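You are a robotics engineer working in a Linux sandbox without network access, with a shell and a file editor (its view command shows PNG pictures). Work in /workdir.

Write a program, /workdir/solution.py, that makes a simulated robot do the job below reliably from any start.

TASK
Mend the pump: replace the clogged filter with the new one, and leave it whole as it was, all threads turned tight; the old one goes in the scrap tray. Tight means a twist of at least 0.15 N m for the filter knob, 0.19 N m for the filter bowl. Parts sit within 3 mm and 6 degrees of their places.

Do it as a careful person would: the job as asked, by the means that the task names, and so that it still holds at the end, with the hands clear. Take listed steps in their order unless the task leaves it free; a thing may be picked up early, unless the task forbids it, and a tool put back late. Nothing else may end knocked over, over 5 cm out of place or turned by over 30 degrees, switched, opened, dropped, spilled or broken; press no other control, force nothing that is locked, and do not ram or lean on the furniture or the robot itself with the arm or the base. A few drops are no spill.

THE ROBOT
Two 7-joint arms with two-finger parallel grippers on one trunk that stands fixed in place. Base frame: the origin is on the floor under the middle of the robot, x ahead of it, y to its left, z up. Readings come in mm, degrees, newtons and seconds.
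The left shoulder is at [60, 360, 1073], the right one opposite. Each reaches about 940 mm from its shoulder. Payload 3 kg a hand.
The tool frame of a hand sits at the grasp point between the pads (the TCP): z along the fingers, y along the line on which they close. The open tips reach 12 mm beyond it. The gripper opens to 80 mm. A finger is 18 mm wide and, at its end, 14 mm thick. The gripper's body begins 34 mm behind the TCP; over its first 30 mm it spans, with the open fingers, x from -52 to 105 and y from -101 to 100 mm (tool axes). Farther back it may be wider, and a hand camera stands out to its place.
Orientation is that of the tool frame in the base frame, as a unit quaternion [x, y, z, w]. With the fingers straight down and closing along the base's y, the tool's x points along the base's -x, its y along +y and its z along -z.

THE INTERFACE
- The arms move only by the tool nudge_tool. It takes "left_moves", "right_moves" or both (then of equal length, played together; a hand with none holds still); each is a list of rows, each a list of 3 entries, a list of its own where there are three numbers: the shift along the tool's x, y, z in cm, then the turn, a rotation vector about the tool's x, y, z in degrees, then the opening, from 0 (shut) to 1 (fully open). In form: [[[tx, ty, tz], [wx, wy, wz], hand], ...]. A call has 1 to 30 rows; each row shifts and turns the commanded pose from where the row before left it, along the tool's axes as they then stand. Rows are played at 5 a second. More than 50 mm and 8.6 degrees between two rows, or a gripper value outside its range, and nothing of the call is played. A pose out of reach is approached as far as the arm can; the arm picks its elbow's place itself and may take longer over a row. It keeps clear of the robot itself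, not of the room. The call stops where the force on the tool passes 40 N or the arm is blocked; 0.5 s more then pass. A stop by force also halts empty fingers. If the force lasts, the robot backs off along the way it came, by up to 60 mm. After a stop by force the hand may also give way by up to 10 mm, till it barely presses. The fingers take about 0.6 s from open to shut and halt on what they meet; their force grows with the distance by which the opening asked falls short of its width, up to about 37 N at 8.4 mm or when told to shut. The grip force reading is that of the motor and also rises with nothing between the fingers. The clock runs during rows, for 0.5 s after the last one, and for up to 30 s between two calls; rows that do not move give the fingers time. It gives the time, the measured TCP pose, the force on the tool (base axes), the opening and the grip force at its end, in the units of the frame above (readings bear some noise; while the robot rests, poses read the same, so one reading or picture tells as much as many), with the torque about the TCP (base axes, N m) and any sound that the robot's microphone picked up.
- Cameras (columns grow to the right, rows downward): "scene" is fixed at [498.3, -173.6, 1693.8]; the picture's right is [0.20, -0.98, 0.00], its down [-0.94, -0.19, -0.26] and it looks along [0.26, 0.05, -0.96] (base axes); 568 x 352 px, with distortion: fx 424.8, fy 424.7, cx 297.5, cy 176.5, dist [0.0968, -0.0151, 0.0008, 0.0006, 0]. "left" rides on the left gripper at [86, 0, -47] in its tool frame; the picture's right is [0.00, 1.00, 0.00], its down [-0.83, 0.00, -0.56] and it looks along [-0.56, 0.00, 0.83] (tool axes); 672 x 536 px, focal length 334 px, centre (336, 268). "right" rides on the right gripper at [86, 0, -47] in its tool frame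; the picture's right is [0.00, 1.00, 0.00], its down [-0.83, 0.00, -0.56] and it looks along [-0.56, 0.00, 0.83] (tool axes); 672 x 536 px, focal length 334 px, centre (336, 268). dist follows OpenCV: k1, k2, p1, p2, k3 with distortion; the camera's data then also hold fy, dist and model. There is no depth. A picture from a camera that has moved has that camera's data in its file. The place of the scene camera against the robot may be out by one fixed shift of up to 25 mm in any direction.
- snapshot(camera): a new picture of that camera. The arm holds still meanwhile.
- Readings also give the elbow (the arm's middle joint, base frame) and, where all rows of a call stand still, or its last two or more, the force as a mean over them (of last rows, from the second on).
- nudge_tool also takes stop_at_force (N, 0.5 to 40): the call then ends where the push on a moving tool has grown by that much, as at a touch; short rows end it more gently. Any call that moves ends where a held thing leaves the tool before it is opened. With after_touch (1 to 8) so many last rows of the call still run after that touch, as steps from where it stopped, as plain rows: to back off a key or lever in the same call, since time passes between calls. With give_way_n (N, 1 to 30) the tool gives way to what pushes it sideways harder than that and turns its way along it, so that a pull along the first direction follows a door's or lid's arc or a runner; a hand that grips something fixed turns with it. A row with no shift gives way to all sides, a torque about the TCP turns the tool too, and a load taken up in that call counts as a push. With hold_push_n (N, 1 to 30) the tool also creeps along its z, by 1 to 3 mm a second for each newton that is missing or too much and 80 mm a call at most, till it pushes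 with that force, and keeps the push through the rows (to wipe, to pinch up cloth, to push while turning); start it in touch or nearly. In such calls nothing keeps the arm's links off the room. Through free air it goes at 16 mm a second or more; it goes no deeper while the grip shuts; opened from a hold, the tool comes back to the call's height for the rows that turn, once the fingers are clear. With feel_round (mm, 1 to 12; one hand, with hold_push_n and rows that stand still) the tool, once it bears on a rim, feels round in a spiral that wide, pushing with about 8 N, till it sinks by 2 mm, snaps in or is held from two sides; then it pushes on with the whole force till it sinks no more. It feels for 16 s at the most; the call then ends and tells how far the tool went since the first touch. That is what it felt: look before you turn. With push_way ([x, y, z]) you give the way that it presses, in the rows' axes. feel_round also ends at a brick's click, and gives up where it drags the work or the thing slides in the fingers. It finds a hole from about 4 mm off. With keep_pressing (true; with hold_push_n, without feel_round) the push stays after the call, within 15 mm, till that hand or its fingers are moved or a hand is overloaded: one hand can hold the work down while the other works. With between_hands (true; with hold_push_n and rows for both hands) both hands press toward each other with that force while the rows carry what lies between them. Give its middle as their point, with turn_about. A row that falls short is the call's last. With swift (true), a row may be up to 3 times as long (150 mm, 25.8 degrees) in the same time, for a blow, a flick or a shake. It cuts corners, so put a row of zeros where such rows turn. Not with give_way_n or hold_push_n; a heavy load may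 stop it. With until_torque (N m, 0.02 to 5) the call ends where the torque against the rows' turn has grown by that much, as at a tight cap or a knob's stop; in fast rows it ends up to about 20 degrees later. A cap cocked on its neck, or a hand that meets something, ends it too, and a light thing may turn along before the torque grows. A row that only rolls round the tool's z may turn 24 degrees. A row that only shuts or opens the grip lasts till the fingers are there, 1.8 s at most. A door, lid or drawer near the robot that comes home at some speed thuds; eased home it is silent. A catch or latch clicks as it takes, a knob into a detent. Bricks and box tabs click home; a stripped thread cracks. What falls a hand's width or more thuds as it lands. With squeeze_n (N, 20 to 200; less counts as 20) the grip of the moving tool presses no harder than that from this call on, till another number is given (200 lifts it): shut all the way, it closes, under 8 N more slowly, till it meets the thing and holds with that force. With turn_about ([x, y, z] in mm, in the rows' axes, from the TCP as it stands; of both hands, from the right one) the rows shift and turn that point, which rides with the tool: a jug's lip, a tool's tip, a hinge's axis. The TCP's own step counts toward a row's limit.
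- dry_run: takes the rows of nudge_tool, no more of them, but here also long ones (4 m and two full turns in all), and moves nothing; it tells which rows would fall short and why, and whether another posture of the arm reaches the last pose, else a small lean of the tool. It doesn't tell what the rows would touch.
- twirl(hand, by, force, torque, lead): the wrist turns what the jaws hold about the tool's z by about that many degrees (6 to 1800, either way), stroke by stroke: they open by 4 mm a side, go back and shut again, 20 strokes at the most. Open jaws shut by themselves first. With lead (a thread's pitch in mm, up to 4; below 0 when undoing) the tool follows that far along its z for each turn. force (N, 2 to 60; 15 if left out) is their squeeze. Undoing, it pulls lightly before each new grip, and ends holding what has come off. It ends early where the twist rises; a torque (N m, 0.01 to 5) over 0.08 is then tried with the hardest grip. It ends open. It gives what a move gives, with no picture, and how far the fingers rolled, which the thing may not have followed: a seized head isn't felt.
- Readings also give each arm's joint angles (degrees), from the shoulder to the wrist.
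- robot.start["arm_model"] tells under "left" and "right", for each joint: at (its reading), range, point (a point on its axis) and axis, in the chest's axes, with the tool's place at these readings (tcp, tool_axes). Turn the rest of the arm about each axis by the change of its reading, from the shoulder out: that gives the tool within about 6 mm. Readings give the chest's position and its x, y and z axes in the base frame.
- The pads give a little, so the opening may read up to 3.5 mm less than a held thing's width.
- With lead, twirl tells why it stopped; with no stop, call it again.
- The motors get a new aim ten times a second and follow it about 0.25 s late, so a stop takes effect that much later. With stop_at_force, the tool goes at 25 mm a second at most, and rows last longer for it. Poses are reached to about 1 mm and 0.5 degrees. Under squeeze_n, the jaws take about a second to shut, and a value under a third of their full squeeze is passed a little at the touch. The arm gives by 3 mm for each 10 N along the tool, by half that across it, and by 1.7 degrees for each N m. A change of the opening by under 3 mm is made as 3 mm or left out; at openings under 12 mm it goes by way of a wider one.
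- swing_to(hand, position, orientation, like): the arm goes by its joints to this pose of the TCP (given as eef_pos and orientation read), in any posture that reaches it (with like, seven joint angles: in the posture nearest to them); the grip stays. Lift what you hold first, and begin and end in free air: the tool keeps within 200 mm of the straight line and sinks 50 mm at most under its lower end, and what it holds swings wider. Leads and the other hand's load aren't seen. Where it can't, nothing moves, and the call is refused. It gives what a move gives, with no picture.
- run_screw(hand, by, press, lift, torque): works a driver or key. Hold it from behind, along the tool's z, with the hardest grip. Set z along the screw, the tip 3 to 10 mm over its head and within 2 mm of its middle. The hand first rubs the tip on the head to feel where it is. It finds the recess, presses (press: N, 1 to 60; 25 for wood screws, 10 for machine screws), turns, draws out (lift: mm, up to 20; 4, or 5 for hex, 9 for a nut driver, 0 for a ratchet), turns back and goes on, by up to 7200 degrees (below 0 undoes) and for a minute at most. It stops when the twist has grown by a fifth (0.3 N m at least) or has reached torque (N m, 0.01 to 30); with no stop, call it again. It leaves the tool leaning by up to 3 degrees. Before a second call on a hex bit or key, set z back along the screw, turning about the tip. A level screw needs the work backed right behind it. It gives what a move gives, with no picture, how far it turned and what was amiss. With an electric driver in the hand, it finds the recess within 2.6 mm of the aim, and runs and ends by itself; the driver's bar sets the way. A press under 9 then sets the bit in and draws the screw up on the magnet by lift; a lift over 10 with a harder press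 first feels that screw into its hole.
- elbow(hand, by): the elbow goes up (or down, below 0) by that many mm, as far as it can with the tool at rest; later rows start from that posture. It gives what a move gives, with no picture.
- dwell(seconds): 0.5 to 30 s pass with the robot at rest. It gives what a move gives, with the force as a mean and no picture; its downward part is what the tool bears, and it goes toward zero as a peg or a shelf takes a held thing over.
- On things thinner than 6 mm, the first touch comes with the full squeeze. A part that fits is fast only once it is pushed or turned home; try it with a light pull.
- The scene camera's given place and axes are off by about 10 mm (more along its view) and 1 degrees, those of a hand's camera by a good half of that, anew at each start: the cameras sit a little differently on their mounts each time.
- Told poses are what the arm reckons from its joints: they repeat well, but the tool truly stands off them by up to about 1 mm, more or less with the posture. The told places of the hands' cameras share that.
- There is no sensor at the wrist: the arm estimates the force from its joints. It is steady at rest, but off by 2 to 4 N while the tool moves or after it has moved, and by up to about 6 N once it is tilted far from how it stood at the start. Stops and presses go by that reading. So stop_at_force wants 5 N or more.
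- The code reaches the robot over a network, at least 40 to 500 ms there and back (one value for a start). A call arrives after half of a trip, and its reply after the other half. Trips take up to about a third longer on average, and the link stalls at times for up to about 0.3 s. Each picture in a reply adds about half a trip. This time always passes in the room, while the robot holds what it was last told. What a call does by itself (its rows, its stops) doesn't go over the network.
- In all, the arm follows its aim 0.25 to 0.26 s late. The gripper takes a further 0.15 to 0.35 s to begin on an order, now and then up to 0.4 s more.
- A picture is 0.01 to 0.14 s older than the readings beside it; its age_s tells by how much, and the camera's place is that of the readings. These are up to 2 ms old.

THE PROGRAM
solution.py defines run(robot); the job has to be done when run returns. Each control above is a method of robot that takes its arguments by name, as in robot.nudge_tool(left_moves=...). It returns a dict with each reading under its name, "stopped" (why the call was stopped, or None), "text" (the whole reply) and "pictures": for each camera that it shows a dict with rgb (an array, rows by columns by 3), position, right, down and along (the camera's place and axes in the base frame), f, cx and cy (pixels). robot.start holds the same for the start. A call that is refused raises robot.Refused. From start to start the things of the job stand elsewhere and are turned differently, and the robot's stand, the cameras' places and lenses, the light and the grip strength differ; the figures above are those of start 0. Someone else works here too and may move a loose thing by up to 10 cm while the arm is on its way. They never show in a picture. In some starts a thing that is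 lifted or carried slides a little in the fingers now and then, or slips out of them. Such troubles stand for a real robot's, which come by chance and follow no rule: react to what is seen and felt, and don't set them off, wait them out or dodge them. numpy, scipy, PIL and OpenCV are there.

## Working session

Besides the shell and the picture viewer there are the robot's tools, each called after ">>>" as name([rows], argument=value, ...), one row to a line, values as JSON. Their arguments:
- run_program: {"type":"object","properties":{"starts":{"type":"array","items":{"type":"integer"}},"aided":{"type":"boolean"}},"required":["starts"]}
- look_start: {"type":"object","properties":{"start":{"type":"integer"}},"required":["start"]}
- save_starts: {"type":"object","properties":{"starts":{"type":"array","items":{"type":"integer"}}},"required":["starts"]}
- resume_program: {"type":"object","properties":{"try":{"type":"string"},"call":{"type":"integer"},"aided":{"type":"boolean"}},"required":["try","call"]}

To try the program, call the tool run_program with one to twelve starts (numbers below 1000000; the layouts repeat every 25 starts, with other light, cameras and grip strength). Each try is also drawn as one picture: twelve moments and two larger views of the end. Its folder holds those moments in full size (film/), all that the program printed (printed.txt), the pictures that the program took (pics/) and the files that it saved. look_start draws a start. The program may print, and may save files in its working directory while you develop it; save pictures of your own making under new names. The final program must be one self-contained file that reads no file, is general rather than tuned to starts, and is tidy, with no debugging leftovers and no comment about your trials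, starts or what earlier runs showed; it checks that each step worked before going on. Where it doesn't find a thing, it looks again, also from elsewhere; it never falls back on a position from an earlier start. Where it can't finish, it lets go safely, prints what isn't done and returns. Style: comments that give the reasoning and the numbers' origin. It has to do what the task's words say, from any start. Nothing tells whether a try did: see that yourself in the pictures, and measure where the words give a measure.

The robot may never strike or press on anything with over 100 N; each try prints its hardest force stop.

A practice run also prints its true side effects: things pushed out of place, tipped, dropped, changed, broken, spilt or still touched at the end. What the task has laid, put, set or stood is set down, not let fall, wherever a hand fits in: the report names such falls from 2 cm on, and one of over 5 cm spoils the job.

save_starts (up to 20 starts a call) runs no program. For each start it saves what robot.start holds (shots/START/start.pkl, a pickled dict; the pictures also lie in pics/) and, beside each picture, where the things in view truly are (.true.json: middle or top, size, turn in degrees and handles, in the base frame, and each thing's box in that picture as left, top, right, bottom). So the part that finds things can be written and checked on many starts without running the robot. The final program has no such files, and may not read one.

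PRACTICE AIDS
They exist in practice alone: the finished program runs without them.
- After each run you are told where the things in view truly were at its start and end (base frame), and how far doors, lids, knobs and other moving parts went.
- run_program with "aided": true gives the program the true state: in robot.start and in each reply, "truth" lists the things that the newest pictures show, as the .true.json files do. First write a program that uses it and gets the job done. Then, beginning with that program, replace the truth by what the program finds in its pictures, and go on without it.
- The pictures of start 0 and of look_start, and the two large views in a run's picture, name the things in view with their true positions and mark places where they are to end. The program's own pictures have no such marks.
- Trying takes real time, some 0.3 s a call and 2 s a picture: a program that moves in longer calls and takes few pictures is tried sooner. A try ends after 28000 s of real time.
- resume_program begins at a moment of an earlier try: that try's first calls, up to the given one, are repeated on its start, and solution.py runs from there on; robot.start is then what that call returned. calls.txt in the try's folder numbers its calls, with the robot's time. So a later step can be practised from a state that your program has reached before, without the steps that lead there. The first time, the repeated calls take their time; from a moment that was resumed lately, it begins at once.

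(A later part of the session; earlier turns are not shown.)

```bash
cd /workdir; cat dev/p1_head.py dev/p2_vis.py
```

```text
"""Change the filter of the vacuum pump.

Bowl off, knob off, clogged filter into the scrap tray, new filter on, knob on and tight,
bowl on and tight. The right hand does the work and its camera does the seeing.

Every part is round about one axis, so it is found by the outline that a few circles would
show, and its pose is just a middle and an axis. Each step begins by looking where its part
is and ends by checking the result; after a slip, or when a thing was moved, it is run again.

Units are mm, degrees, N and N m, in the base frame unless a comment says otherwise.
"""
from collections import namedtuple
from contextlib import suppress
from itertools import cycle, product

import cv2
import numpy as np
from scipy.ndimage import maximum_filter1d
from scipy.optimize import least_squares
from scipy.spatial.transform import Rotation

UP = np.array([0.0, 0.0, 1.0])

Pose = namedtuple("Pose", "middle axis")
Curve = namedtuple("Curve", "kind radius low high key count")
Thread = namedtuple("Thread", "pitch tight stride")
Part = namedtuple("Part", "name shape mounted_shape radius height seat grip blueness thread")


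class Mishap(Exception):
    """Something went other than planned. The step may still work when it is run again."""


# ---------------------------------------------------------------- the things of the job

# A key weighs the step in red, green and blue from outside an edge to inside it.
DARK, PALE, BLUE, ANY = (-1 / 3,) * 3, (1 / 3,) * 3, (-1.0, 0.0, 0.6), (0.0,) * 3
BLACK = (-1 / 8,) * 3  # black on white: only a very strong step counts in full

# The edges that this pump's parts show (see contour), heights counted from a part's middle.
KNOB_BODY = (Curve("low", 13.5, -3.1, 6.1, BLUE, 24), Curve("high", 13.5, -3.1, 6.1, BLUE, 24),
             Curve("side", 13.7, -3.1, 6.1, BLUE, 8), Curve("bore", 3.1, -7.5, 7.2, (0, 0, -1), 12))
FILTER_BODY = (Curve("low", 17.0, -19.7, 19.7, ANY, 24), Curve("high", 17.0, -19.7, 19.7, ANY, 24),
               Curve("side", 16.5, -17.0, 17.0, ANY, 16), Curve("bore", 5.7, -19.7, 19.7, DARK, 16))
WHITE_CAPS = (Curve("lip", 17.0, -17.0, 17.0, PALE, 16), Curve("low", 17.0, -17.0, 17.0, ANY, 12))
GLASS = (Curve("side", 26.7, -25.4, 30.0, ANY, 20), Curve("high", 26.6, -25.4, 34.0, ANY, 28))
COLLAR = (Curve("low", 27.4, -36.9, -25.6, DARK, 40), Curve("high", 27.5, -36.9, -25.6, DARK, 16),
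          Curve("through", 23.8, -36.9, -25.6, PALE, 24))

# seat: height of the middle over the table when the part is in its place on the pump.
# grip: the TCP goes this far above the middle, which keeps the fingertips (12 beyond the TCP)
#       off what lies under the part and the palm (34 behind it) off its top.
# blueness: the range of its colour (see blueness); it alone tells the two filters apart.
# thread: the pitch, the twist that the task calls tight, and the turn between two readings
#       of the twist, which is small for the bowl because it comes home hard.
KNOB = Part("knob", KNOB_BODY, KNOB_BODY, 13.4, 15.0, 121.5, 7.5, (0.25, 3.0), Thread(1.0, 0.15, 4.0))
BOWL = Part("bowl", GLASS + COLLAR, GLASS, 27.3, 75.2, 103.6, 20.0, (-3.0, 3.0), Thread(3.0, 0.19, 1.5))
NEW = Part("new filter", FILTER_BODY + WHITE_CAPS, FILTER_BODY, 16.7, 40.0, 94.0, 10.0, (-0.43, 0.25), None)
OLD = Part("clogged filter", FILTER_BODY, FILTER_BODY, 16.7, 40.0, 94.0, 10.0, (-3.0, -0.43), None)
THREAD_LENGTH = 6.0  # both threaded parts stand this much higher when they just rest on their threads

# The pump is placed by the foot of its stem: the point of the filter's axis at table height.
FLANGE = (Curve("low", 30.4, 62.1, 67.0, BLACK, 48),)
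WHOLE_STEM = FLANGE + tuple(c._replace(low=c.low + KNOB.seat, high=c.high + KNOB.seat) for c in KNOB_BODY)
PUMP_TOP = 60.0
PUMP_SHORT, PUMP_LONG = 55.0, 126.0  # from the stem to three sides of the case, and to the gauge's side
# What stands on the case, as x (toward the gauge), y, radius and top: flange, spigot, stem, gauge, hose barb.
POSTS = ((0, 0, 30.4, 67), (0, 0, 24, 74), (0, 0, 5, 124), (88, -12, 22, 71), (88, 34, 7, 85))
SCRAP_SIZE, SCRAP_RIM, TRAY_FLOOR = (130.0, 150.0), 28.0, 4.0


# ---------------------------------------------------------------- geometry

def unit(v):
    v = np.asarray(v, float)
    return v / np.maximum(np.linalg.norm(v, axis=-1, keepdims=True), 1e-9)


def dot(a, b):
    return np.sum(a * b, axis=-1)


def turn(rotvec):
    return Rotation.from_rotvec(rotvec, degrees=True).as_matrix()


def angle(a, b):
    return np.degrees(np.arccos(np.clip(dot(unit(a), unit(b)), -1, 1)))


def apart(a, b):
    """Distance as seen from above."""
    return np.linalg.norm(np.asarray(a)[..., :2] - np.asarray(b)[..., :2], axis=-1)


def level(heading):
    return np.array([np.cos(np.radians(heading)), np.sin(np.radians(heading)), 0.0])


def heading_of(way):
    return np.degrees(np.arctan2(way[1], way[0]))


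def inside(outline, point):
    """How far a point lies inside an outline as seen from above; below 0 if it lies outside."""
    return cv2.pointPolygonTest(outline[:, :2].astype(np.float32), tuple(map(float, point[:2])), True)


def largest_patch(points, spacing):
    """The convex outline of the largest connected patch among these points of a grid."""
    corner = points[:, :2].min(0)
    cells = np.round((points[:, :2] - corner) / spacing).astype(int)
    mask = np.zeros(cells.max(0)[::-1] + 1, np.uint8)
    mask[cells[:, 1], cells[:, 0]] = 1
    patch = max(cv2.findContours(mask, cv2.RETR_EXTERNAL, cv2.CHAIN_APPROX_SIMPLE)[0], key=cv2.contourArea)
    return corner + spacing * cv2.convexHull(patch)[:, 0]


def grid(around, reach, spacing):
    """A level disc of points."""
    ticks = np.arange(-reach, reach + 0.01, spacing)
    points = np.stack(np.meshgrid(ticks, ticks, [0.0]), axis=-1).reshape(-1, 3)
    return around + points[np.linalg.norm(points, axis=1) <= reach]


def moved(pose, by):
    """The pose(s) after a shift (by[:3]) and a turn about the middle (by[3:])."""
    return Pose(pose.middle + by[..., :3], turn(by[..., 3:]) @ pose.axis)


def play(shift, tilt=(0, 0, 0), frame=np.eye(3)):
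    """How far a pose is likely to be off along and about the axes of a frame."""
    return np.kron(np.eye(2), frame) * np.r_[shift, tilt]


# ---------------------------------------------------------------- seeing

# A finger as two blocks, each by its corners: half width, distance from the pad's face, tool z.
FINGER = [[(10, -1, 13), (10, 15, 13), (10, -1, -11), (10, 18, -11)],
          [(10, 3, -10), (10, 20, 0), (13, 12, -45), (13, 38, -45)]]


class View:
    """One picture of a hand's camera. mount (a shift and a turn in the camera's axes) corrects
    the told place of the camera; all views share it, so that refining it improves them all."""

    def __init__(self, picture, mount, tcp, tool, width):
        self.rgb = picture["rgb"].astype(np.float32)
        self.told_eye = np.array(picture["position"], float)
        axes = np.array([picture[k] for k in ("right", "down", "along")]).T
        self.told_axes = Rotation.from_matrix(axes).as_matrix()
        self.focal, self.centre = picture["f"], np.array([picture["cx"], picture["cy"]])
        self.mount, self.tcp, self.tool, self.width = mount, tcp, tool, width
        self.blurred = {}
        self.fingers = np.zeros(self.rgb.shape[:2], np.uint8)
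        for side in (-1, 1):
            for block in FINGER:
                corners = np.array([[s * x, side * (width / 2 + y), z] for x, y, z in block for s in (-1, 1)])
                hull = cv2.convexHull(self.project(tcp + corners @ tool.T).astype(np.int32))
                cv2.fillConvexPoly(self.fingers, hull, 1)

    @property
    def eye(self):
        return self.told_eye + self.told_axes @ self.mount[:3]

    @property
    def axes(self):
        return self.told_axes @ turn(self.mount[3:])

    def project(self, points):
        q = (points - self.eye) @ self.axes
        return self.centre + self.focal * q[..., :2] / np.maximum(q[..., 2:], 1.0)

    def onto(self, pixels, height):
        """Where the rays through these pixels meet a level plane."""
        rays = np.c_[(pixels - self.centre) / self.focal, np.ones(len(pixels))] @ self.axes.T
        return self.eye + rays * (height - self.eye[2]) / np.minimum(rays[:, 2:], -0.01)

    def scale(self, points):
        """Pixels per mm at these points."""
        return self.focal / np.maximum((points - self.eye) @ self.axes[:, 2], 30.0)

    def shows(self, points):
        """Which points lie in the picture and not behind a finger. The camera sits midway
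        between the pads, so they cannot hide what lies between their planes."""
        pixels = self.project(points)
        inside = np.clip(pixels, 4, np.array(self.fingers.shape[::-1]) - 5)
        between = abs((points - self.tcp) @ self.tool[:, 1]) < self.width / 2 + 2
        hidden = self.fingers[inside[..., 1].astype(int), inside[..., 0].astype(int)] > 0
        return (inside == pixels).all(-1) & (between | ~hidden)

    def colours(self, pixels, blur=0.8):
        blur = round(float(blur), 1)
        if blur not in self.blurred:
            self.blurred[blur] = cv2.GaussianBlur(self.rgb, (0, 0), blur)
        flat = pixels.reshape(-1, 2).astype(np.float32)
        block = np.pad(flat, ((0, -len(flat) % 1000), (0, 0))).reshape(-1, 1000, 2)  # remap wants an image
        found = cv2.remap(self.blurred[blur], block, None, cv2.INTER_LINEAR, borderMode=cv2.BORDER_REPLICATE)
        return found.reshape(-1, 3)[:len(flat)].reshape(*pixels.shape[:-1], 3)


def contour(shape, poses, eye):
    """Points on the edges that a shape shows to the eye, for one pose or many; with each the
    edge's direction, the direction out of the surface it bounds, and whether it is visible.

    low, high: the arc of that end which belongs to the outline; side: the two straight
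    edges; lip: where the facing end meets the side; bore: the hole in the facing end;
    through: the far rim of a ring's hole, as seen through the ring."""
    middle, axis = np.broadcast_arrays(np.atleast_2d(poses.middle), np.atleast_2d(poses.axis))
    height = dot(eye - middle, axis)[:, None]
    across = eye - middle - height * axis
    away = np.linalg.norm(across, axis=1)[:, None]
    axis, toward = axis[:, None], unit(across + 1e-6)[:, None]
    beside = np.cross(axis, toward)
    pieces = []
    for c in shape:
        t = (np.arange(c.count) + 0.5) / c.count * 2 - 1
        graze = np.arccos(np.minimum(c.radius / np.maximum(away, 1e-6), 1))
        near, far = graze * t, np.pi + (np.pi - graze) * t
        from_top = height > (c.low + c.high) / 2
        end, end_shown = np.where(from_top, c.high, c.low), (height > c.high + 3) | (height < c.low - 3)
        around, z, lean, shown = {
            "low": (np.where(height < c.low, far, near), c.low, -1, True),
            "high": (np.where(height > c.high, far, near), c.high, 1, True),
            "side": (graze * np.sign(t), c.low + abs(t) * (c.high - c.low), 0, away > 1.2 * c.radius),
            "lip": (near, end, np.where(from_top, -1, 1), end_shown),
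            "bore": (np.pi * t, end, 0, end_shown),
            "through": (np.pi + 1.2 * t, c.low + c.high - end, 0, abs(height - end) > 0.5 * away),
        }[c.kind]
        around, z, lean, shown = (np.broadcast_to(a, near.shape)[..., None] for a in (around, z, lean, shown))
        radial = np.cos(around) * toward + np.sin(around) * beside
        along = np.broadcast_to(axis, radial.shape) if c.kind == "side" else np.cross(axis, radial)
        pieces.append((middle[:, None] + c.radius * radial + z * axis, along, radial + lean * axis, shown[..., 0]))
    return [np.concatenate(same, axis=1) for same in zip(*pieces)]


def drawn(view, shape, poses):
    """The contour in a picture: points, their pixels, outward normals, visibility and keys."""
    points, along, outward, shown = contour(shape, poses, view.eye)
    pixels = view.project(points)
    normals = unit(view.project(points + 0.2 * along) - pixels)[..., ::-1] * [1, -1]
    normals *= np.sign(dot(normals, view.project(points + 0.2 * outward) - pixels))[..., None]
    keys = np.concatenate([np.tile(c.key, (c.count, 1)) for c in shape])
    return points, pixels, normals, shown & view.shows(points), keys


def contrast(inner, outer, keys):
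    """The step in colour that a key asks for, as a share of the brightness there. The 25 grey
    levels added keep grain in dark places from counting as edges."""
    step = np.where(keys.any(-1), dot(inner - outer, keys), np.sqrt(np.mean((inner - outer) ** 2, axis=-1)))
    return step / ((inner + outer).mean(-1) / 2 + 25)


def match(view, shape, poses, slack):
    """For many poses, how well the picture bears them out (1 at best), forgiving slack mm."""
    points, pixels, normals, shown, keys = drawn(view, shape, poses)
    gap = 1 + slack * view.scale(points)[..., None]
    inner, outer = (view.colours(pixels + s * gap * normals, np.median(gap) / 2) for s in (-1, 1))
    votes = np.clip(contrast(inner, outer, keys) / 0.25, -0.5, 1) * shown
    return votes.sum(1) / np.maximum(shown.sum(1), 0.7 * len(keys))


def edges(view, shape, pose, reach):
    """For each visible contour point, the strongest fitting edge within reach pixels of it:
    the point, the edge's place (to a fraction of a pixel), its normal and its weight."""
    points, pixels, normals, shown, keys = drawn(view, shape, pose)
    points, pixels, normals, keys = points[shown], pixels[shown], normals[shown], keys[shown[0]]
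    if not len(points):
        return points, pixels, normals, np.zeros(0)
    offsets = np.arange(-reach - 1.5, reach + 1.6, 0.5)
    line = pixels[:, None] + offsets[:, None] * normals[:, None]
    profile = sum(view.colours(line + k * normals[:, None, ::-1] * [1, -1]) for k in (-1, 0, 1)) / 3
    rise, offsets = contrast(profile[:, :-4], profile[:, 4:], keys[:, None]), offsets[3:-3]
    peaks = np.where((rise[:, 1:-1] >= rise[:, :-2]) & (rise[:, 1:-1] > rise[:, 2:]), rise[:, 1:-1], 0)
    each, best = np.arange(len(points)), (peaks * np.exp(-0.5 * (offsets / reach) ** 2)).argmax(1)
    a, b, c = (rise[each, best + k] for k in range(3))
    offset = offsets[best] + 0.25 * np.clip((a - c) / np.minimum(a - 2 * b + c, -1e-6), -1, 1)
    return points, pixels + offset[:, None] * normals, normals, np.clip((peaks[each, best] - 0.03) / 0.08, 0, 1)


def support(view, shape, pose):
    """The share of a contour that has a clear edge right on it (within 1.2 px or 0.7 mm)."""
    points, found, normals, weight = edges(view, shape, pose, 3)
    close = abs(dot(view.project(points) - found, normals)) < max(1.2, 0.7 * view.scale(pose.middle))
    return np.sum(weight * close) / max(len(points), 0.7 * sum(c.count for c in shape))


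def fit(views, shape, pose, leeway, start=np.zeros(6), mount_play=np.zeros(6)):
    """Lay the contour on the edges in all views by least squares. The pose may move as far as
    its leeway makes likely; given a mount_play, the camera's mount is refined with it."""
    mount, free = views[0].mount, np.flatnonzero(mount_play)
    x = np.r_[start, mount[free] / mount_play[free]]

    def misses(x, seen, at):
        mount[free] = x[6:] * mount_play[free]
        by = leeway @ x[:6]
        out = []
        for view, (points, found, normals, weight) in zip(views, seen):
            points = pose.middle + by[:3] + (points - pose.middle - at[:3]) @ turn(at[3:]) @ turn(by[3:]).T
            off = dot(view.project(points) - found, normals)
            out.append(weight * off / (1 + off ** 2) ** 0.25)  # stray edges count less than squared
        return np.concatenate(out + [x])

    for reach in (4, 2.5, 2):
        at = leeway @ x[:6]
        seen = [edges(view, shape, moved(pose, at), reach) for view in views]
        x = least_squares(misses, x, args=(seen, at), method="lm", max_nfev=150).x
        mount[free] = x[6:] * mount_play[free]
    return moved(pose, leeway @ x[:6])


def settle(view, shape, pose, leeway):
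    """From a rough pose to the exact one: ever narrower clouds of guesses, then the fit."""
    cloud = np.random.default_rng(0).uniform(-1, 1, (400, 6)) * leeway.any(0)
    best = np.zeros(6)
    for width in (2.0, 1.0, 0.5, 0.2):
        guesses = best + width * cloud
        scores = match(view, shape, moved(pose, guesses @ leeway.T), 0.2 * width * abs(leeway[:3]).max())
        best = guesses[(scores - 0.003 * dot(guesses, guesses)).argmax()]
    return fit([view], shape, pose, leeway, best)


def hunt(view, shape, lies, reach, tilt=(0, 0, 0), rise=0.5, count=4):
    """Search level discs of that reach round the poses in lies. Gives the most promising
    places, each settled, as (support, pose) with the best first."""
    spacing = max(c.radius for c in shape) / 4
    sparse = tuple(c._replace(count=c.count // 4) for c in shape)
    scored = []
    for lie in lies:
        middles = grid(lie.middle, reach, spacing)
        middles = middles[view.shows(middles)]
        for some in np.array_split(middles, len(middles) // 5000 + 1) if len(middles) else []:
            scores = match(view, sparse, Pose(some, lie.axis), 0.6 * spacing)
            some = some[np.argsort(-scores)[:40]]
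            scores = match(view, shape, Pose(some, lie.axis), 0.5 * spacing)
            scored += [(score, Pose(middle, lie.axis)) for score, middle in zip(scores, some)]
    chosen = []
    for _, pose in sorted(scored, key=lambda s: -s[0]):
        if all(np.linalg.norm(pose.middle - p.middle) > 2 * spacing or angle(pose.axis, p.axis) > 40 for p in chosen):
            chosen.append(pose)
            if len(chosen) == count:
                break
    poses = [settle(view, shape, pose, play((spacing / 2, spacing / 2, rise), tilt)) for pose in chosen]
    return sorted(((support(view, shape, pose), pose) for pose in poses), key=lambda s: -s[0])


def blueness(colours):
    """log(blue / red): hardly changed by shade, and it sets the parts apart from each other."""
    return np.log((colours[..., 2] + 6) / (colours[..., 0] + 6))


def tinted(view, part, pose):
    """Whether the colour of the part's body is right; the two filters differ in nothing else."""
    body = pose.middle + np.random.default_rng(0).uniform(-0.45, 0.45, (60, 3)) * part.radius
    return part.blueness[0] < np.median(blueness(view.colours(view.project(body)))) < part.blueness[1]


def pump_heading(view, foot):
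    """The way from the stem to the pump's middle: where the top's rectangle is palest."""
    x, y = np.meshgrid(np.linspace(40, PUMP_LONG - 5, 12), np.linspace(5 - PUMP_SHORT, PUMP_SHORT - 5, 12))

    def paleness(heading):
        top = foot + PUMP_TOP * UP + x[..., None] * level(heading) + y[..., None] * level(heading + 90)
        return np.mean(view.colours(view.project(top)).min(-1) * view.shows(top))

    return max(range(0, 360, 2), key=paleness)


def scrap_rim(view, table):
    """The corners of the red tray, or None unless all of it is in view."""
    smooth = cv2.GaussianBlur(view.rgb, (0, 0), 1.2)
    red = (smooth[..., 0] > 2.1 * smooth[..., 1:].max(-1) + 5).astype(np.uint8)
    red = cv2.morphologyEx(red, cv2.MORPH_OPEN, np.ones((3, 3), np.uint8))
    blobs = cv2.findContours(red, cv2.RETR_EXTERNAL, cv2.CHAIN_APPROX_NONE)[0]
    for blob in sorted(blobs, key=cv2.contourArea, reverse=True)[:2]:
        rim = view.onto(blob[:, 0], table + SCRAP_RIM - 4)  # the outline is partly rim, partly wall
        box = cv2.minAreaRect(rim[:, :2].astype(np.float32))
        if np.allclose(sorted(box[1]), SCRAP_SIZE, atol=30):
            return np.c_[cv2.boxPoints(box), np.full(4, table)]
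    return None


def bare_table(views, points):
    """Which points of the table's plane show, in some view, nothing but the table's top: its
    prevailing hue, no deep dark (that is the floor) and no sharp edge (that is some thing)."""
    bare = np.zeros(len(points), bool)
    for view in views:
        pixels, shown = view.project(points), view.shows(points)
        if shown.any():
            colour = np.log(view.colours(pixels, 2.0) + 6)
            sharp = abs(np.log(view.colours(pixels, 1.0) + 6) - np.log(view.colours(pixels, 3.0) + 6)).max(-1)
            off = colour - np.median(colour[shown], axis=0)
            bare |= shown & (np.ptp(off, axis=1) < 0.35) & (off[:, 0] > -0.8) & (sharp < 0.1)
    return bare
```

```bash
cd /workdir; cat dev/p3_arm.py
```

```text
# ---------------------------------------------------------------- the arm

FINGERTIP = 12.1  # how far the fingertips reach beyond the TCP
SHOULDER = np.array([60.0, -360.0, 1073.0])
STILL = (0.0, 0.0, 0.0)

# A stance of the hand. yaw turns it about the vertical; at 0 the fingers close along y and the
# camera is on the robot's side. lean then tips it about the closing line, camera side up.
Stance = namedtuple("Stance", "tcp yaw lean")


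def facing(yaw, lean):
    return turn(yaw * UP) @ turn([0.0, lean, 0.0]) @ np.diag([-1.0, 1.0, -1.0])


def between(start, goal, share):
    return Stance(*(a + share * (b - a) for a, b in zip(start, goal)))


def at_height(stance, z):
    return stance._replace(tcp=np.r_[stance.tcp[:2], z])


def shifted(stance, by):
    return stance._replace(tcp=stance.tcp + by)


def hand_boxes(opening):
    """The room that the hand takes, as boxes in the tool frame; mirrored in y, one half is given."""
    pad = opening / 2
    return np.array([[(-10, pad, -12), (10, pad + 18, FINGERTIP)],  # a finger's end
                     [(-13, pad, -34), (13, pad + 32, -12)],  # its root
                     [(-22, 0, -130), (22, 101, -34)],  # the palm
                     [(-52, 0, -130), (105, 19, -41)],  # the camera, and the box across from it
                     [(-60, 0, -260), (60, 60, -95)]])  # the wrist


def hand_drop(lean):
    """How far the lowest corner of the hand lies under the TCP."""
    boxes = hand_boxes(80.0)
    down = -UP @ facing(0.0, lean)
    return np.maximum(boxes[:, 0] * down, boxes[:, 1] * down).sum(1).max()


def clearance(stance, boxes, points):
    """The gap between boxes that ride with the tool and the nearest of these points."""
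    local = (points - stance.tcp) @ facing(stance.yaw, stance.lean)
    local[:, 1] = abs(local[:, 1])
    return min(np.linalg.norm(np.maximum(0, np.maximum(low - local, local - high)), axis=1).min()
               for low, high in boxes)


class Arm:
    def __init__(self, robot, side):
        self.robot, self.side, self.reply = robot, side, robot.start
        self.opening = 80.0
        self.mount = np.zeros(6)

    def read(self, name):
        return np.array(self.reply[f"{self.side}_{name}"], float)

    @property
    def tcp(self):
        return self.read("eef_pos")

    @property
    def tool(self):
        return Rotation.from_quat(self.read("orientation")).as_matrix()

    @property
    def width(self):
        return float(self.read("width"))

    @property
    def stance(self):
        """The wrist turns through nearly a full circle, and its last joint tells which way round
        the yaw has to be counted: with the arm ahead, the two add up to about 20."""
        tool = self.tool
        yaw = np.degrees(np.arctan2(-tool[0, 1], tool[1, 1]))
        yaw += 360 * np.round((20 - self.read("joint angles")[6] - yaw) / 360)
        return Stance(self.tcp, yaw, np.degrees(np.arctan2(-tool[:, 2] @ level(yaw), -tool[2, 2])))

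    def call(self, control, **arguments):
        """Run a control and give the reason why it stopped early ("" if it did not)."""
        self.reply = getattr(self.robot, control)(**arguments)
        stopped = self.reply["stopped"] or ""
        if "left the tool" in stopped:
            raise Mishap("it slipped out of the fingers")
        return stopped

    def rows(self, steps):
        return [[(np.array(shift) / 10).tolist(), list(map(float, spin)), self.opening / 80] for shift, spin in steps]

    def play(self, steps, **options):
        """Play (shift in mm, turn) steps, given in the tool's axes, at the present opening."""
        rows = self.rows(steps)
        for first in range(0, len(rows), 30):
            stopped = self.call("nudge_tool", **{f"{self.side}_moves": rows[first:first + 30]}, **options)
            if stopped:
                return stopped
        return ""

    def steps_along(self, way, stride, swing=8.0):
        """Straight legs through some stances. They start from the measured pose, so that errors
        do not add up from move to move."""
        start, tool, steps = self.stance, self.tool, []
        for goal in way:
            shift, spin = goal.tcp - start.tcp, np.hypot(goal.yaw - start.yaw, goal.lean - start.lean)
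            count = int(np.ceil(max(np.linalg.norm(shift) / stride, spin / swing, 1)))
            for share in np.arange(1, count + 1) / count:
                ahead = facing(*between(start, goal, share)[1:])
                steps.append((tool.T @ shift / count, Rotation.from_matrix(tool.T @ ahead).as_rotvec(degrees=True)))
                tool = ahead
            start = goal
        return steps

    def reaches(self, goal):
        rows = self.rows(self.steps_along([goal], 80.0, 25.0))
        return "every row is in reach" in self.robot.dry_run(**{f"{self.side}_moves": rows})["text"]

    def go(self, goal, within=2.5, stride=35.0, via=()):
        """Move through free air. A long move ends up to 2 mm off, which a second one takes out."""
        for way in ([*via, goal], [goal], [goal]):
            if self.play(self.steps_along(way, stride)):
                raise Mishap("the hand met something on its way")
            if np.linalg.norm(self.tcp - goal.tcp) < within:
                return
        if np.linalg.norm(self.tcp - goal.tcp) > max(within, 4):
            raise Mishap("the arm does not get there")

    def feel(self, shift, slack=0.0, stride=3.5):
        """Move by that much unless something is in the way, and tell whether something was.
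        The force estimate jumps by some newtons in motion, so a stop may be false: it counts
        if it is within slack of the way's end, where it was expected, or if it comes twice."""
        goal, last = shifted(self.stance, shift), np.inf
        for _ in range(8):
            if not self.play(self.steps_along([goal], stride), stop_at_force=7):
                return False
            if np.linalg.norm(self.tcp - last) < 1.0 or np.linalg.norm(self.tcp - goal.tcp) < slack:
                break
            last = self.tcp
            self.play([(self.tool.T @ unit(shift) * -2.0, STILL)])
        return True

    def jaws(self, opening):
        """Open to that many mm, or shut with the hardest grip."""
        self.opening = float(opening)
        self.play([(STILL, STILL)], squeeze_n=200)

    def roll(self, by, stride=4.0):
        """Turn about the tool's axis; above 0 tightens a right-hand thread."""
        count = int(np.ceil(abs(by) / stride))
        self.play([(STILL, (0, 0, by / count))] * count)

    def look(self):
        picture = self.robot.snapshot(camera=self.side)["pictures"][self.side]
        return View(picture, self.mount, self.tcp, self.tool, self.width)
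```

```bash
cd /workdir; sed -n 1,370p dev/p4_job.py
```

```text
# ---------------------------------------------------------------- the job

# Places over the right arm's work area from which its camera takes in the table.
OUTLOOKS = [np.array(p, float) for p in ((590, -190, 1060), (560, -480, 1060), (560, 40, 1060), (700, -330, 1060))]
LEFT_REST = np.array([430.0, 380.0, 1100.0])  # in front of its own shoulder, out of the right arm's way
TRAVEL = 190.0  # height of the empty TCP over the table: 37 of air between fingertips and bowl
CARRY = 142.0  # height of a carried part's lowest point at the stem: 13 over the knob
SKIM = 55.0  # and elsewhere: 11 over a filter that stands in a tray, the tallest loose thing but the bowl
GAPE = 18.0  # the jaws open this much wider than a part: 9 a side
YAWS = (-85.0, 222.0)  # what the wrist's last joint allows
LEANS = (-25.0, 60.0)  # what the table allows at a low grip before camera or palm touch it
SURE, LIKELY = 0.75, 0.55  # support of a contour: parts reach 0.8 to 1, chance likenesses about 0.4
TRIES = 6


def at_most(point, reach):
    """A point's x and y, drawn in toward the shoulder if it lies beyond that reach."""
    return SHOULDER[:2] + unit((point - SHOULDER)[:2]) * min(apart(point, SHOULDER), reach)


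def lying(pose):
    return abs(pose.axis[2]) < 0.7


def cloud(part, pose):
    """Points all over a part's round side."""
    across = unit(np.cross(pose.axis, [0.6, 0.8, 0.1]))
    ring = turn(np.outer(np.arange(0, 360, 20), pose.axis)) @ across * part.radius
    return np.concatenate([pose.middle + ring + z * pose.axis for z in np.linspace(-0.5, 0.5, 9) * part.height])


def pump_cloud():
    """Points all through the pump, in its own frame."""
    case = np.mgrid[-PUMP_SHORT:PUMP_LONG:19j, -PUMP_SHORT:PUMP_SHORT:12j, 0:PUMP_TOP:7j].reshape(3, -1).T
    posts = [grid(np.array([x, y, z]), radius, radius / np.ceil(radius / 5))
             for x, y, radius, top in POSTS for z in range(top, int(PUMP_TOP), -8)]
    return np.concatenate([case, *posts])


def depth(part, axis):
    """How far a part's lowest point lies under its middle."""
    return abs(axis[2]) * part.height / 2 + np.hypot(*axis[:2]) * part.radius


def slant(held):
    """The lean of the hand at which a held part (its pose in the tool frame) is upright."""
    return np.degrees(np.arctan2(held.axis[0], -held.axis[2]))


def by_ends(held):
    """Whether the pads are on a part's two ends rather than on its round side."""
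    return abs(held.axis[1]) > 0.7


def span(part, held):
    return part.height if by_ends(held) else 2 * part.radius


def holding(held, middle, yaw, lean):
    """The stance that brings a held part's middle to that place."""
    return Stance(middle - facing(yaw, lean) @ held.middle, yaw, lean)


def in_hand(pose, stance):
    """A part's pose in the tool frame once the jaws have shut, and so centred and squared it."""
    tool = facing(stance.yaw, stance.lean)
    held = Pose((pose.middle - stance.tcp) @ tool * [1, 0, 1], pose.axis @ tool)
    return held._replace(axis=unit(held.axis * ([0, 1, 0] if by_ends(held) else [1, 0, 1])))


def lean_to_set_down(held):
    """Upright if the hand can lean that far, or to within 22 degrees: the parts only topple
    beyond 35. Otherwise on its side, from where the next grip can stand it up."""
    wanted = 0.0 if by_ends(held) else (slant(held) + 110) % 360 - 110
    if not LEANS[0] - 22 <= wanted <= LEANS[1] + 22:
        wanted -= 90 * np.sign(wanted)
    return float(np.clip(wanted, *LEANS))


class Job:
    def __init__(self, robot):
        self.robot, self.arm = robot, Arm(robot, "right")
        self.foot = self.heading = self.tray = None  # of the pump's stem, its case, and the scrap tray
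        self.overviews = []
        self.places = {}  # where each part was last seen or left
        self.part = self.held = None  # what is in the hand, and its pose in the tool frame
        self.failed_grips = []  # yaws that did not work for the part now wanted
        self.clutter = []  # points at which the hand met something unforeseen

    # ------------------------------------------------------------ getting about

    def height(self, over_table):
        return self.foot[2] + over_table

    def safe_height(self, lean):
        """The height of the TCP at which the hand and its load clear everything on the table."""
        if self.part is None:
            return self.height(TRAVEL - FINGERTIP + hand_drop(lean))
        tool = facing(0.0, lean)
        load = depth(self.part, tool @ self.held.axis) - (tool @ self.held.middle)[2]
        return self.height(CARRY + max(load, hand_drop(lean)))

    def lowest_height(self, stance, points):
        """How low the hand and its load can come down at a stance with 13 to spare."""
        load = cloud(self.part, self.held)
        boxes = [*hand_boxes(self.arm.width), (load.min(0), load.max(0))]
        top = z = self.safe_height(stance.lean)
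        while z > top - CARRY + SKIM and clearance(at_height(stance, z - 6), boxes, points) > 13:
            z -= 6
        return z

    def rise(self):
        here = self.arm.stance
        if here.tcp[2] < self.safe_height(here.lean) - 3:
            self.arm.go(at_height(here, self.safe_height(here.lean)), stride=20)
        self.check_grip()

    def over(self, goal):
        """Go to a clear height above a stance (or to the stance itself, if that is higher).
        A part is carried no higher than the things on the way ask for: one that falls far can
        bounce off the table."""
        if self.part is None:
            self.rise()
            self.arm.go(at_height(goal, max(goal.tcp[2], self.safe_height(goal.lean))))
            return
        start, points = self.arm.stance, self.obstacles()
        count = int(max(apart(start.tcp, goal.tcp) / 15, np.hypot(goal.yaw - start.yaw, goal.lean - start.lean) / 7))
        way = [between(start, goal, share) for share in np.linspace(0, 1, count + 2)]
        heights = maximum_filter1d([self.lowest_height(stance, points) for stance in way], 3)  # corners get cut
        way = list(map(at_height, way, heights))
        self.arm.go(at_height(goal, max(goal.tcp[2], heights[-1])), stride=22, via=way[:-1])
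        self.check_grip()

    def obstacles(self, but=None):
        """Points on everything tall that the hand has to keep clear of."""
        points = [self.foot + pump_cloud() @ turn(self.heading * UP).T, np.reshape(self.clutter, (-1, 3))]
        if self.tray is not None:
            points += [np.linspace(a, b, 20) + SCRAP_RIM * UP for a, b in zip(self.tray, np.roll(self.tray, 1, 0))]
        points += [cloud(part, pose) for part, pose in self.places.items() if part not in (but, self.part)]
        return np.concatenate(points)

    def first_in_reach(self, choices):
        """Of (cost, stance, ...) choices, the cheapest that the arm reaches with 5 to spare."""
        for _, stance, *rest in sorted(choices, key=lambda choice: choice[0]):
            # The wrist's flange, 207 behind the TCP, never gets 830 from the shoulder: no need to ask.
            wrist = stance.tcp - 207 * facing(stance.yaw, stance.lean)[:, 2]
            if np.linalg.norm(wrist - SHOULDER) < 830:
                if self.arm.reaches(shifted(stance, 5 * unit(stance.tcp - SHOULDER))):
                    return stance, *rest
        raise Mishap("there is no clear way for the hand to get there")

    # ------------------------------------------------------------ the pump

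    def find_pump(self):
        """Find the stem, the height of the table, and how the camera really sits on the hand."""
        self.overviews = []
        for outlook in OUTLOOKS:
            self.arm.go(Stance(outlook, 0.0, 0.0))
            self.overviews.append(self.arm.look())
            ahead = [Pose(np.r_[outlook[:2] + [100, 0], z], UP) for z in range(640, 860, 25)]  # any usual table
            found = hunt(self.overviews[-1], WHOLE_STEM, ahead, 330, rise=12)
            if found and found[0][0] > 0.7:
                break
        else:
            raise Mishap("the pump is not to be seen")
        self.foot = found[0][1].middle
        views = self.overviews[-1:]

        # Seen from four sides, a wrong place of the camera turns with the hand while the stem
        # stays put; that sets the two apart. Only the height needs a touch.
        seen = []
        for yaw in (190.0, 100.0, -70.0, 0.0):
            self.over(Stance(self.foot + (TRAVEL + 10) * UP, yaw, 0.0))
            view = self.arm.look()
            found = hunt(view, WHOLE_STEM, [Pose(self.foot + z * UP, UP) for z in (-10, 10)], 35, rise=8, count=2)
            if found and found[0][0] > LIKELY:
                seen.append((view, found[0][1].middle))
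        if len(seen) < 3:
            raise Mishap("the pump's stem is not to be made out")
        terms = np.vstack([np.c_[np.eye(3)[:, :2], -view.told_axes] for view, _ in seen])
        solved = np.linalg.lstsq(terms, np.concatenate([at - self.foot * UP for _, at in seen]), rcond=None)[0]
        self.foot[:2] = solved[:2]
        table = self.feel_top(BOWL, 25.0) - BOWL.seat - BOWL.height / 2
        self.arm.mount[:3] += solved[2:] + seen[0][0].told_axes.T @ UP * (table - self.foot[2])
        self.foot[2] = table

        # A hand camera sits off by some 5 mm and half a degree. The far view is added last, as
        # its edges only come within reach once the turn of the camera is roughly known.
        near = [view for view, _ in seen]
        for some in (near, near + views):
            pose = fit(some, WHOLE_STEM, Pose(self.foot, UP), play((2, 2, 0)), mount_play=np.repeat([5.0, 0.5], 3))
            self.foot = pose.middle
        if np.median([support(view, WHOLE_STEM, pose) for view in near]) < 0.65:
            self.arm.mount[:] = 0
            raise Mishap("the views of the pump do not agree")
        self.places = {part: Pose(self.foot + part.seat * UP, UP) for part in (BOWL, KNOB, OLD)}
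        self.survey(self.overviews)

    def survey(self, views=()):
        """Take stock from above: the lie of the pump and the scrap tray, and the free table."""
        self.overviews = list(views)
        for outlook in OUTLOOKS[len(views):2]:
            self.over(Stance(outlook, 0.0, 0.0))
            self.overviews.append(self.arm.look())
        central = min(self.overviews, key=lambda view: apart(view.tcp, self.foot))
        self.heading = pump_heading(central, self.foot)
        self.note_tray(central)

    def note_tray(self, view):
        rim = scrap_rim(view, self.foot[2])
        if rim is not None:
            self.tray = rim
        return rim is not None

    def note_stem(self, view, reach):
        """Update the stem from its flange, the one piece that shows whatever is on it. Where
        it was before, half of it will do: a fallen part may hide the rest."""
        for quality, pose in hunt(view, FLANGE, [Pose(self.foot, UP)], reach, rise=0.3):
            around = pose.middle + PUMP_TOP * UP + 38 * np.array([level(heading) for heading in range(0, 360, 10)])
            on_white = np.median(blueness(view.colours(view.project(around)))) > -0.45  # the wood is redder
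            if on_white and quality > (0.45 if apart(pose.middle, self.foot) < 1.5 else 0.8):
                shift = (pose.middle - self.foot) * [1, 1, 0]
                self.places = {part: Pose(at.middle + shift, at.axis) if self.mounted(part, at) else at
                               for part, at in self.places.items()}
                self.foot = self.foot + shift
                return True
        return False

    def visit_stem(self, yaw=0.0):
        """Hover right over the stem, wherever it now stands, and give the view from there."""
        before, other_ways = self.foot, cycle(zip(OUTLOOKS, (180.0, -70.0, 100.0, 0.0)))
        for _ in range(TRIES):
            self.over(Stance(self.foot, yaw, 0.0))
            view = self.arm.look()
            if not (self.note_stem(view, 10) or self.note_stem(view, 140)):
                outlook, yaw = next(other_ways)
                self.over(Stance(outlook, 0.0, 0.0))
                self.note_stem(self.arm.look(), 300)
            elif apart(self.foot, before) > 25:
                before = self.foot
                self.survey()
            elif apart(self.foot, self.arm.tcp) < 8:
                return view
        raise Mishap("the pump's stem is not to be seen")

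    def mounted(self, part, pose):
        """Whether a part sits on the stem, home or not."""
        return apart(pose.middle, self.foot) < 8 and pose.axis[2] > 0.97 and pose.middle[2] > self.height(part.seat - 5)

    def on_stem(self, view, part):
        """The pose of a part on the stem, or None if the view does not show it there. It may be
        home, rest on its thread, or have fallen back askew, which has to fit clearly better."""
        shape, guesses = part.mounted_shape, []
        for rise, leeway, handicap in ((0, play((0.4, 0.4, 2)), 0), (THREAD_LENGTH, play((0.4, 0.4, 2)), 0),
                                       (THREAD_LENGTH + 2, play((2.5, 2.5, 2), (4, 4, 0)), 0.15)):
            pose = settle(view, shape, Pose(self.foot + (part.seat + rise) * UP, UP), leeway)
            guesses.append((support(view, shape, pose) - handicap, pose))
        quality, pose = max(guesses, key=lambda guess: guess[0])
        return pose if quality > LIKELY and tinted(view, part, pose) else None

    def feel_top(self, part, margin):
        """The height of the top of a part on the stem, by a light touch of the shut fingers."""
        expected = self.height(part.seat + part.height / 2 + FINGERTIP)
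        self.over(Stance(self.foot, 0.0, 0.0))
        self.arm.jaws(0)
        self.arm.go(Stance(np.r_[self.foot[:2], expected + margin], 0.0, 0.0), within=1.0, stride=15)
        touched = self.arm.feel(-2 * margin * UP)
        top = self.arm.tcp[2] - FINGERTIP
        self.arm.opening = 80.0
        self.arm.go(shifted(self.arm.stance, 15 * UP), stride=5)
        self.rise()
        if not touched:
            raise Mishap(f"the {part.name} is not to be felt on the pump")
        return top

    # ------------------------------------------------------------ finding loose parts

    def pick_out(self, view, part, around, reach):
        """The pose of a loose part in a view, or None. It may stand or lie on the table, in a
        tray or on the pump; the rarer and costlier ways are only tried if need be."""
        ends = [UP, -UP] if part.thread else [UP]
        sides = [level(heading) for heading in range(0, 360 if part.thread else 180, 15)]
        best = (LIKELY, None)
        for floor, (axes, tilt) in product((TRAY_FLOOR / 2, PUMP_TOP), ((ends, STILL), (sides, (2, 2, 5)))):
            lies = [Pose(np.r_[around[:2], self.height(floor + depth(part, axis))], axis) for axis in axes]
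            for quality, pose in hunt(view, part.shape, lies, reach, tilt, rise=1.5, count=5):
                if quality > best[0] and self.on_case(pose.middle) == (floor == PUMP_TOP) and tinted(view, part, pose):
                    best = (quality, pose)
            if best[0] > SURE:
                break
        return best[1]

    def on_case(self, point):
        along, across = (point - self.foot) @ level(self.heading), (point - self.foot) @ level(self.heading + 90)
        return -PUMP_SHORT < along < PUMP_LONG and abs(across) < PUMP_SHORT

    def sightings(self, part):
        """Look for a part where it was last, then from the other side, then all over the table."""
        last = self.places.get(part)
        stations = [Stance(outlook, yaw, 0.0) for yaw in (0.0, 150.0) for outlook in OUTLOOKS]
        if last is not None:
            if apart(last.middle, self.foot) < 60:
                yield self.on_stem(self.visit_stem(), part)
            spot = at_most(last.middle, 740)
            stations[:0] = [Stance(np.r_[spot, self.height(TRAVEL + 10)], 0.0, 0.0),
                            Stance(np.r_[spot, self.height(TRAVEL + 50)], 160.0, 0.0)]
        for station in stations:
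            self.over(station)
            yield self.pick_out(self.arm.look(), part, station.tcp + 40 * level(station.yaw), 330)

    def find(self, part):
        for pose in filter(None, self.sightings(part)):
            self.places[part] = pose
            return pose
        raise Mishap(f"the {part.name} is not to be seen")

    # ------------------------------------------------------------ gripping and setting down

    def grips(self, part, pose):
        """All clear ways to take a loose part, as (cost, stance, pose with its axis toward the
        end that will be up). A shallow grip keeps the palm over things close by. A grip by the
        ends cannot stand a lying part up, but gets it out of a corner."""
        points = self.obstacles(but=part)
        points = points[apart(points, pose.middle) < 200]
        floor = max(pose.middle[2] - depth(part, pose.axis), self.foot[2])
        yaws = heading_of(pose.axis) + np.arange(-270, 361, 90) if lying(pose) else np.arange(-80, 220, 10)
        for yaw, lean, shallow in product(yaws[(yaws > YAWS[0]) & (yaws < YAWS[1])], np.arange(-22.5, 46, 7.5), (0, 4)):
            # A filter has no top of its own: its end toward the camera is the one that can be raised.
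            flip = not part.thread and pose.axis @ (-level(yaw) if lying(pose) else UP) < 0
            meant = Pose(pose.middle, -pose.axis if flip else pose.axis)
            ends = by_ends(in_hand(meant, Stance(pose.middle, yaw, lean)))
            if ends:  # the fingertips come 11 under its top
                tcp = pose.middle + (part.radius + FINGERTIP - 11) * UP
            else:  # on a lying part they come 6 past its widest
                tcp = pose.middle + (part.grip * meant.axis + 6 * UP if lying(pose) else part.grip * UP)
            stance = at_height(Stance(tcp, float(yaw), lean), max(tcp[2] + shallow, floor + 2.5 + hand_drop(lean)))
            held = in_hand(meant, stance)
            opening = span(part, held) + GAPE
            if stance.tcp[2] < tcp[2] + 4.5 and opening <= 80:
                gap = clearance(stance, hand_boxes(opening), points)
                awry = 200 if ends else abs((slant(held) - lean_to_set_down(held) + 180) % 360 - 180)
                failures = sum(abs(yaw - failed) < 20 for failed in self.failed_grips)
                cost = (part is not OLD) * awry + abs(lean) / 2 + abs(yaw) / 50 + 6 * shallow + 40 * failures
                if gap > 2:
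                    yield cost + 2 * max(0, 12 - gap), stance, meant

    def look_closely(self, part, pose):
        """A loose part's exact pose from just above, or None if it is no longer there. Only
        from so near can the knob's two ends be told apart for sure."""
        view, leeway = self.arm.look(), play((3, 3, 1), (2, 2, 5) if lying(pose) else STILL)
        ends = [pose.axis, -pose.axis] if part.thread else [pose.axis]
        fits = [settle(view, part.shape, Pose(pose.middle, axis), leeway) for axis in ends]
        best = max(fits, key=lambda guess: support(view, part.shape, guess))
        return best if support(view, part.shape, best) > LIKELY and tinted(view, part, best) else None

    def pick_up(self, part, pose):
        """Come down over a loose part and take it, once two looks in a row agree on its pose."""
        for _ in range(TRIES):
            stance, pose = self.first_in_reach(self.grips(part, pose))
            self.arm.opening = span(part, in_hand(pose, stance)) + GAPE
            self.over(shifted(stance, 50 * UP))
            self.arm.go(shifted(stance, 50 * UP), stride=25)
            now = self.look_closely(part, pose)
            if now and apart(now.middle, pose.middle) < 4 and angle(now.axis, pose.axis) < 10:
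                break
            pose = now or self.find(part)
        else:
            raise Mishap(f"the {part.name} does not keep still")
        self.places[part] = now
```

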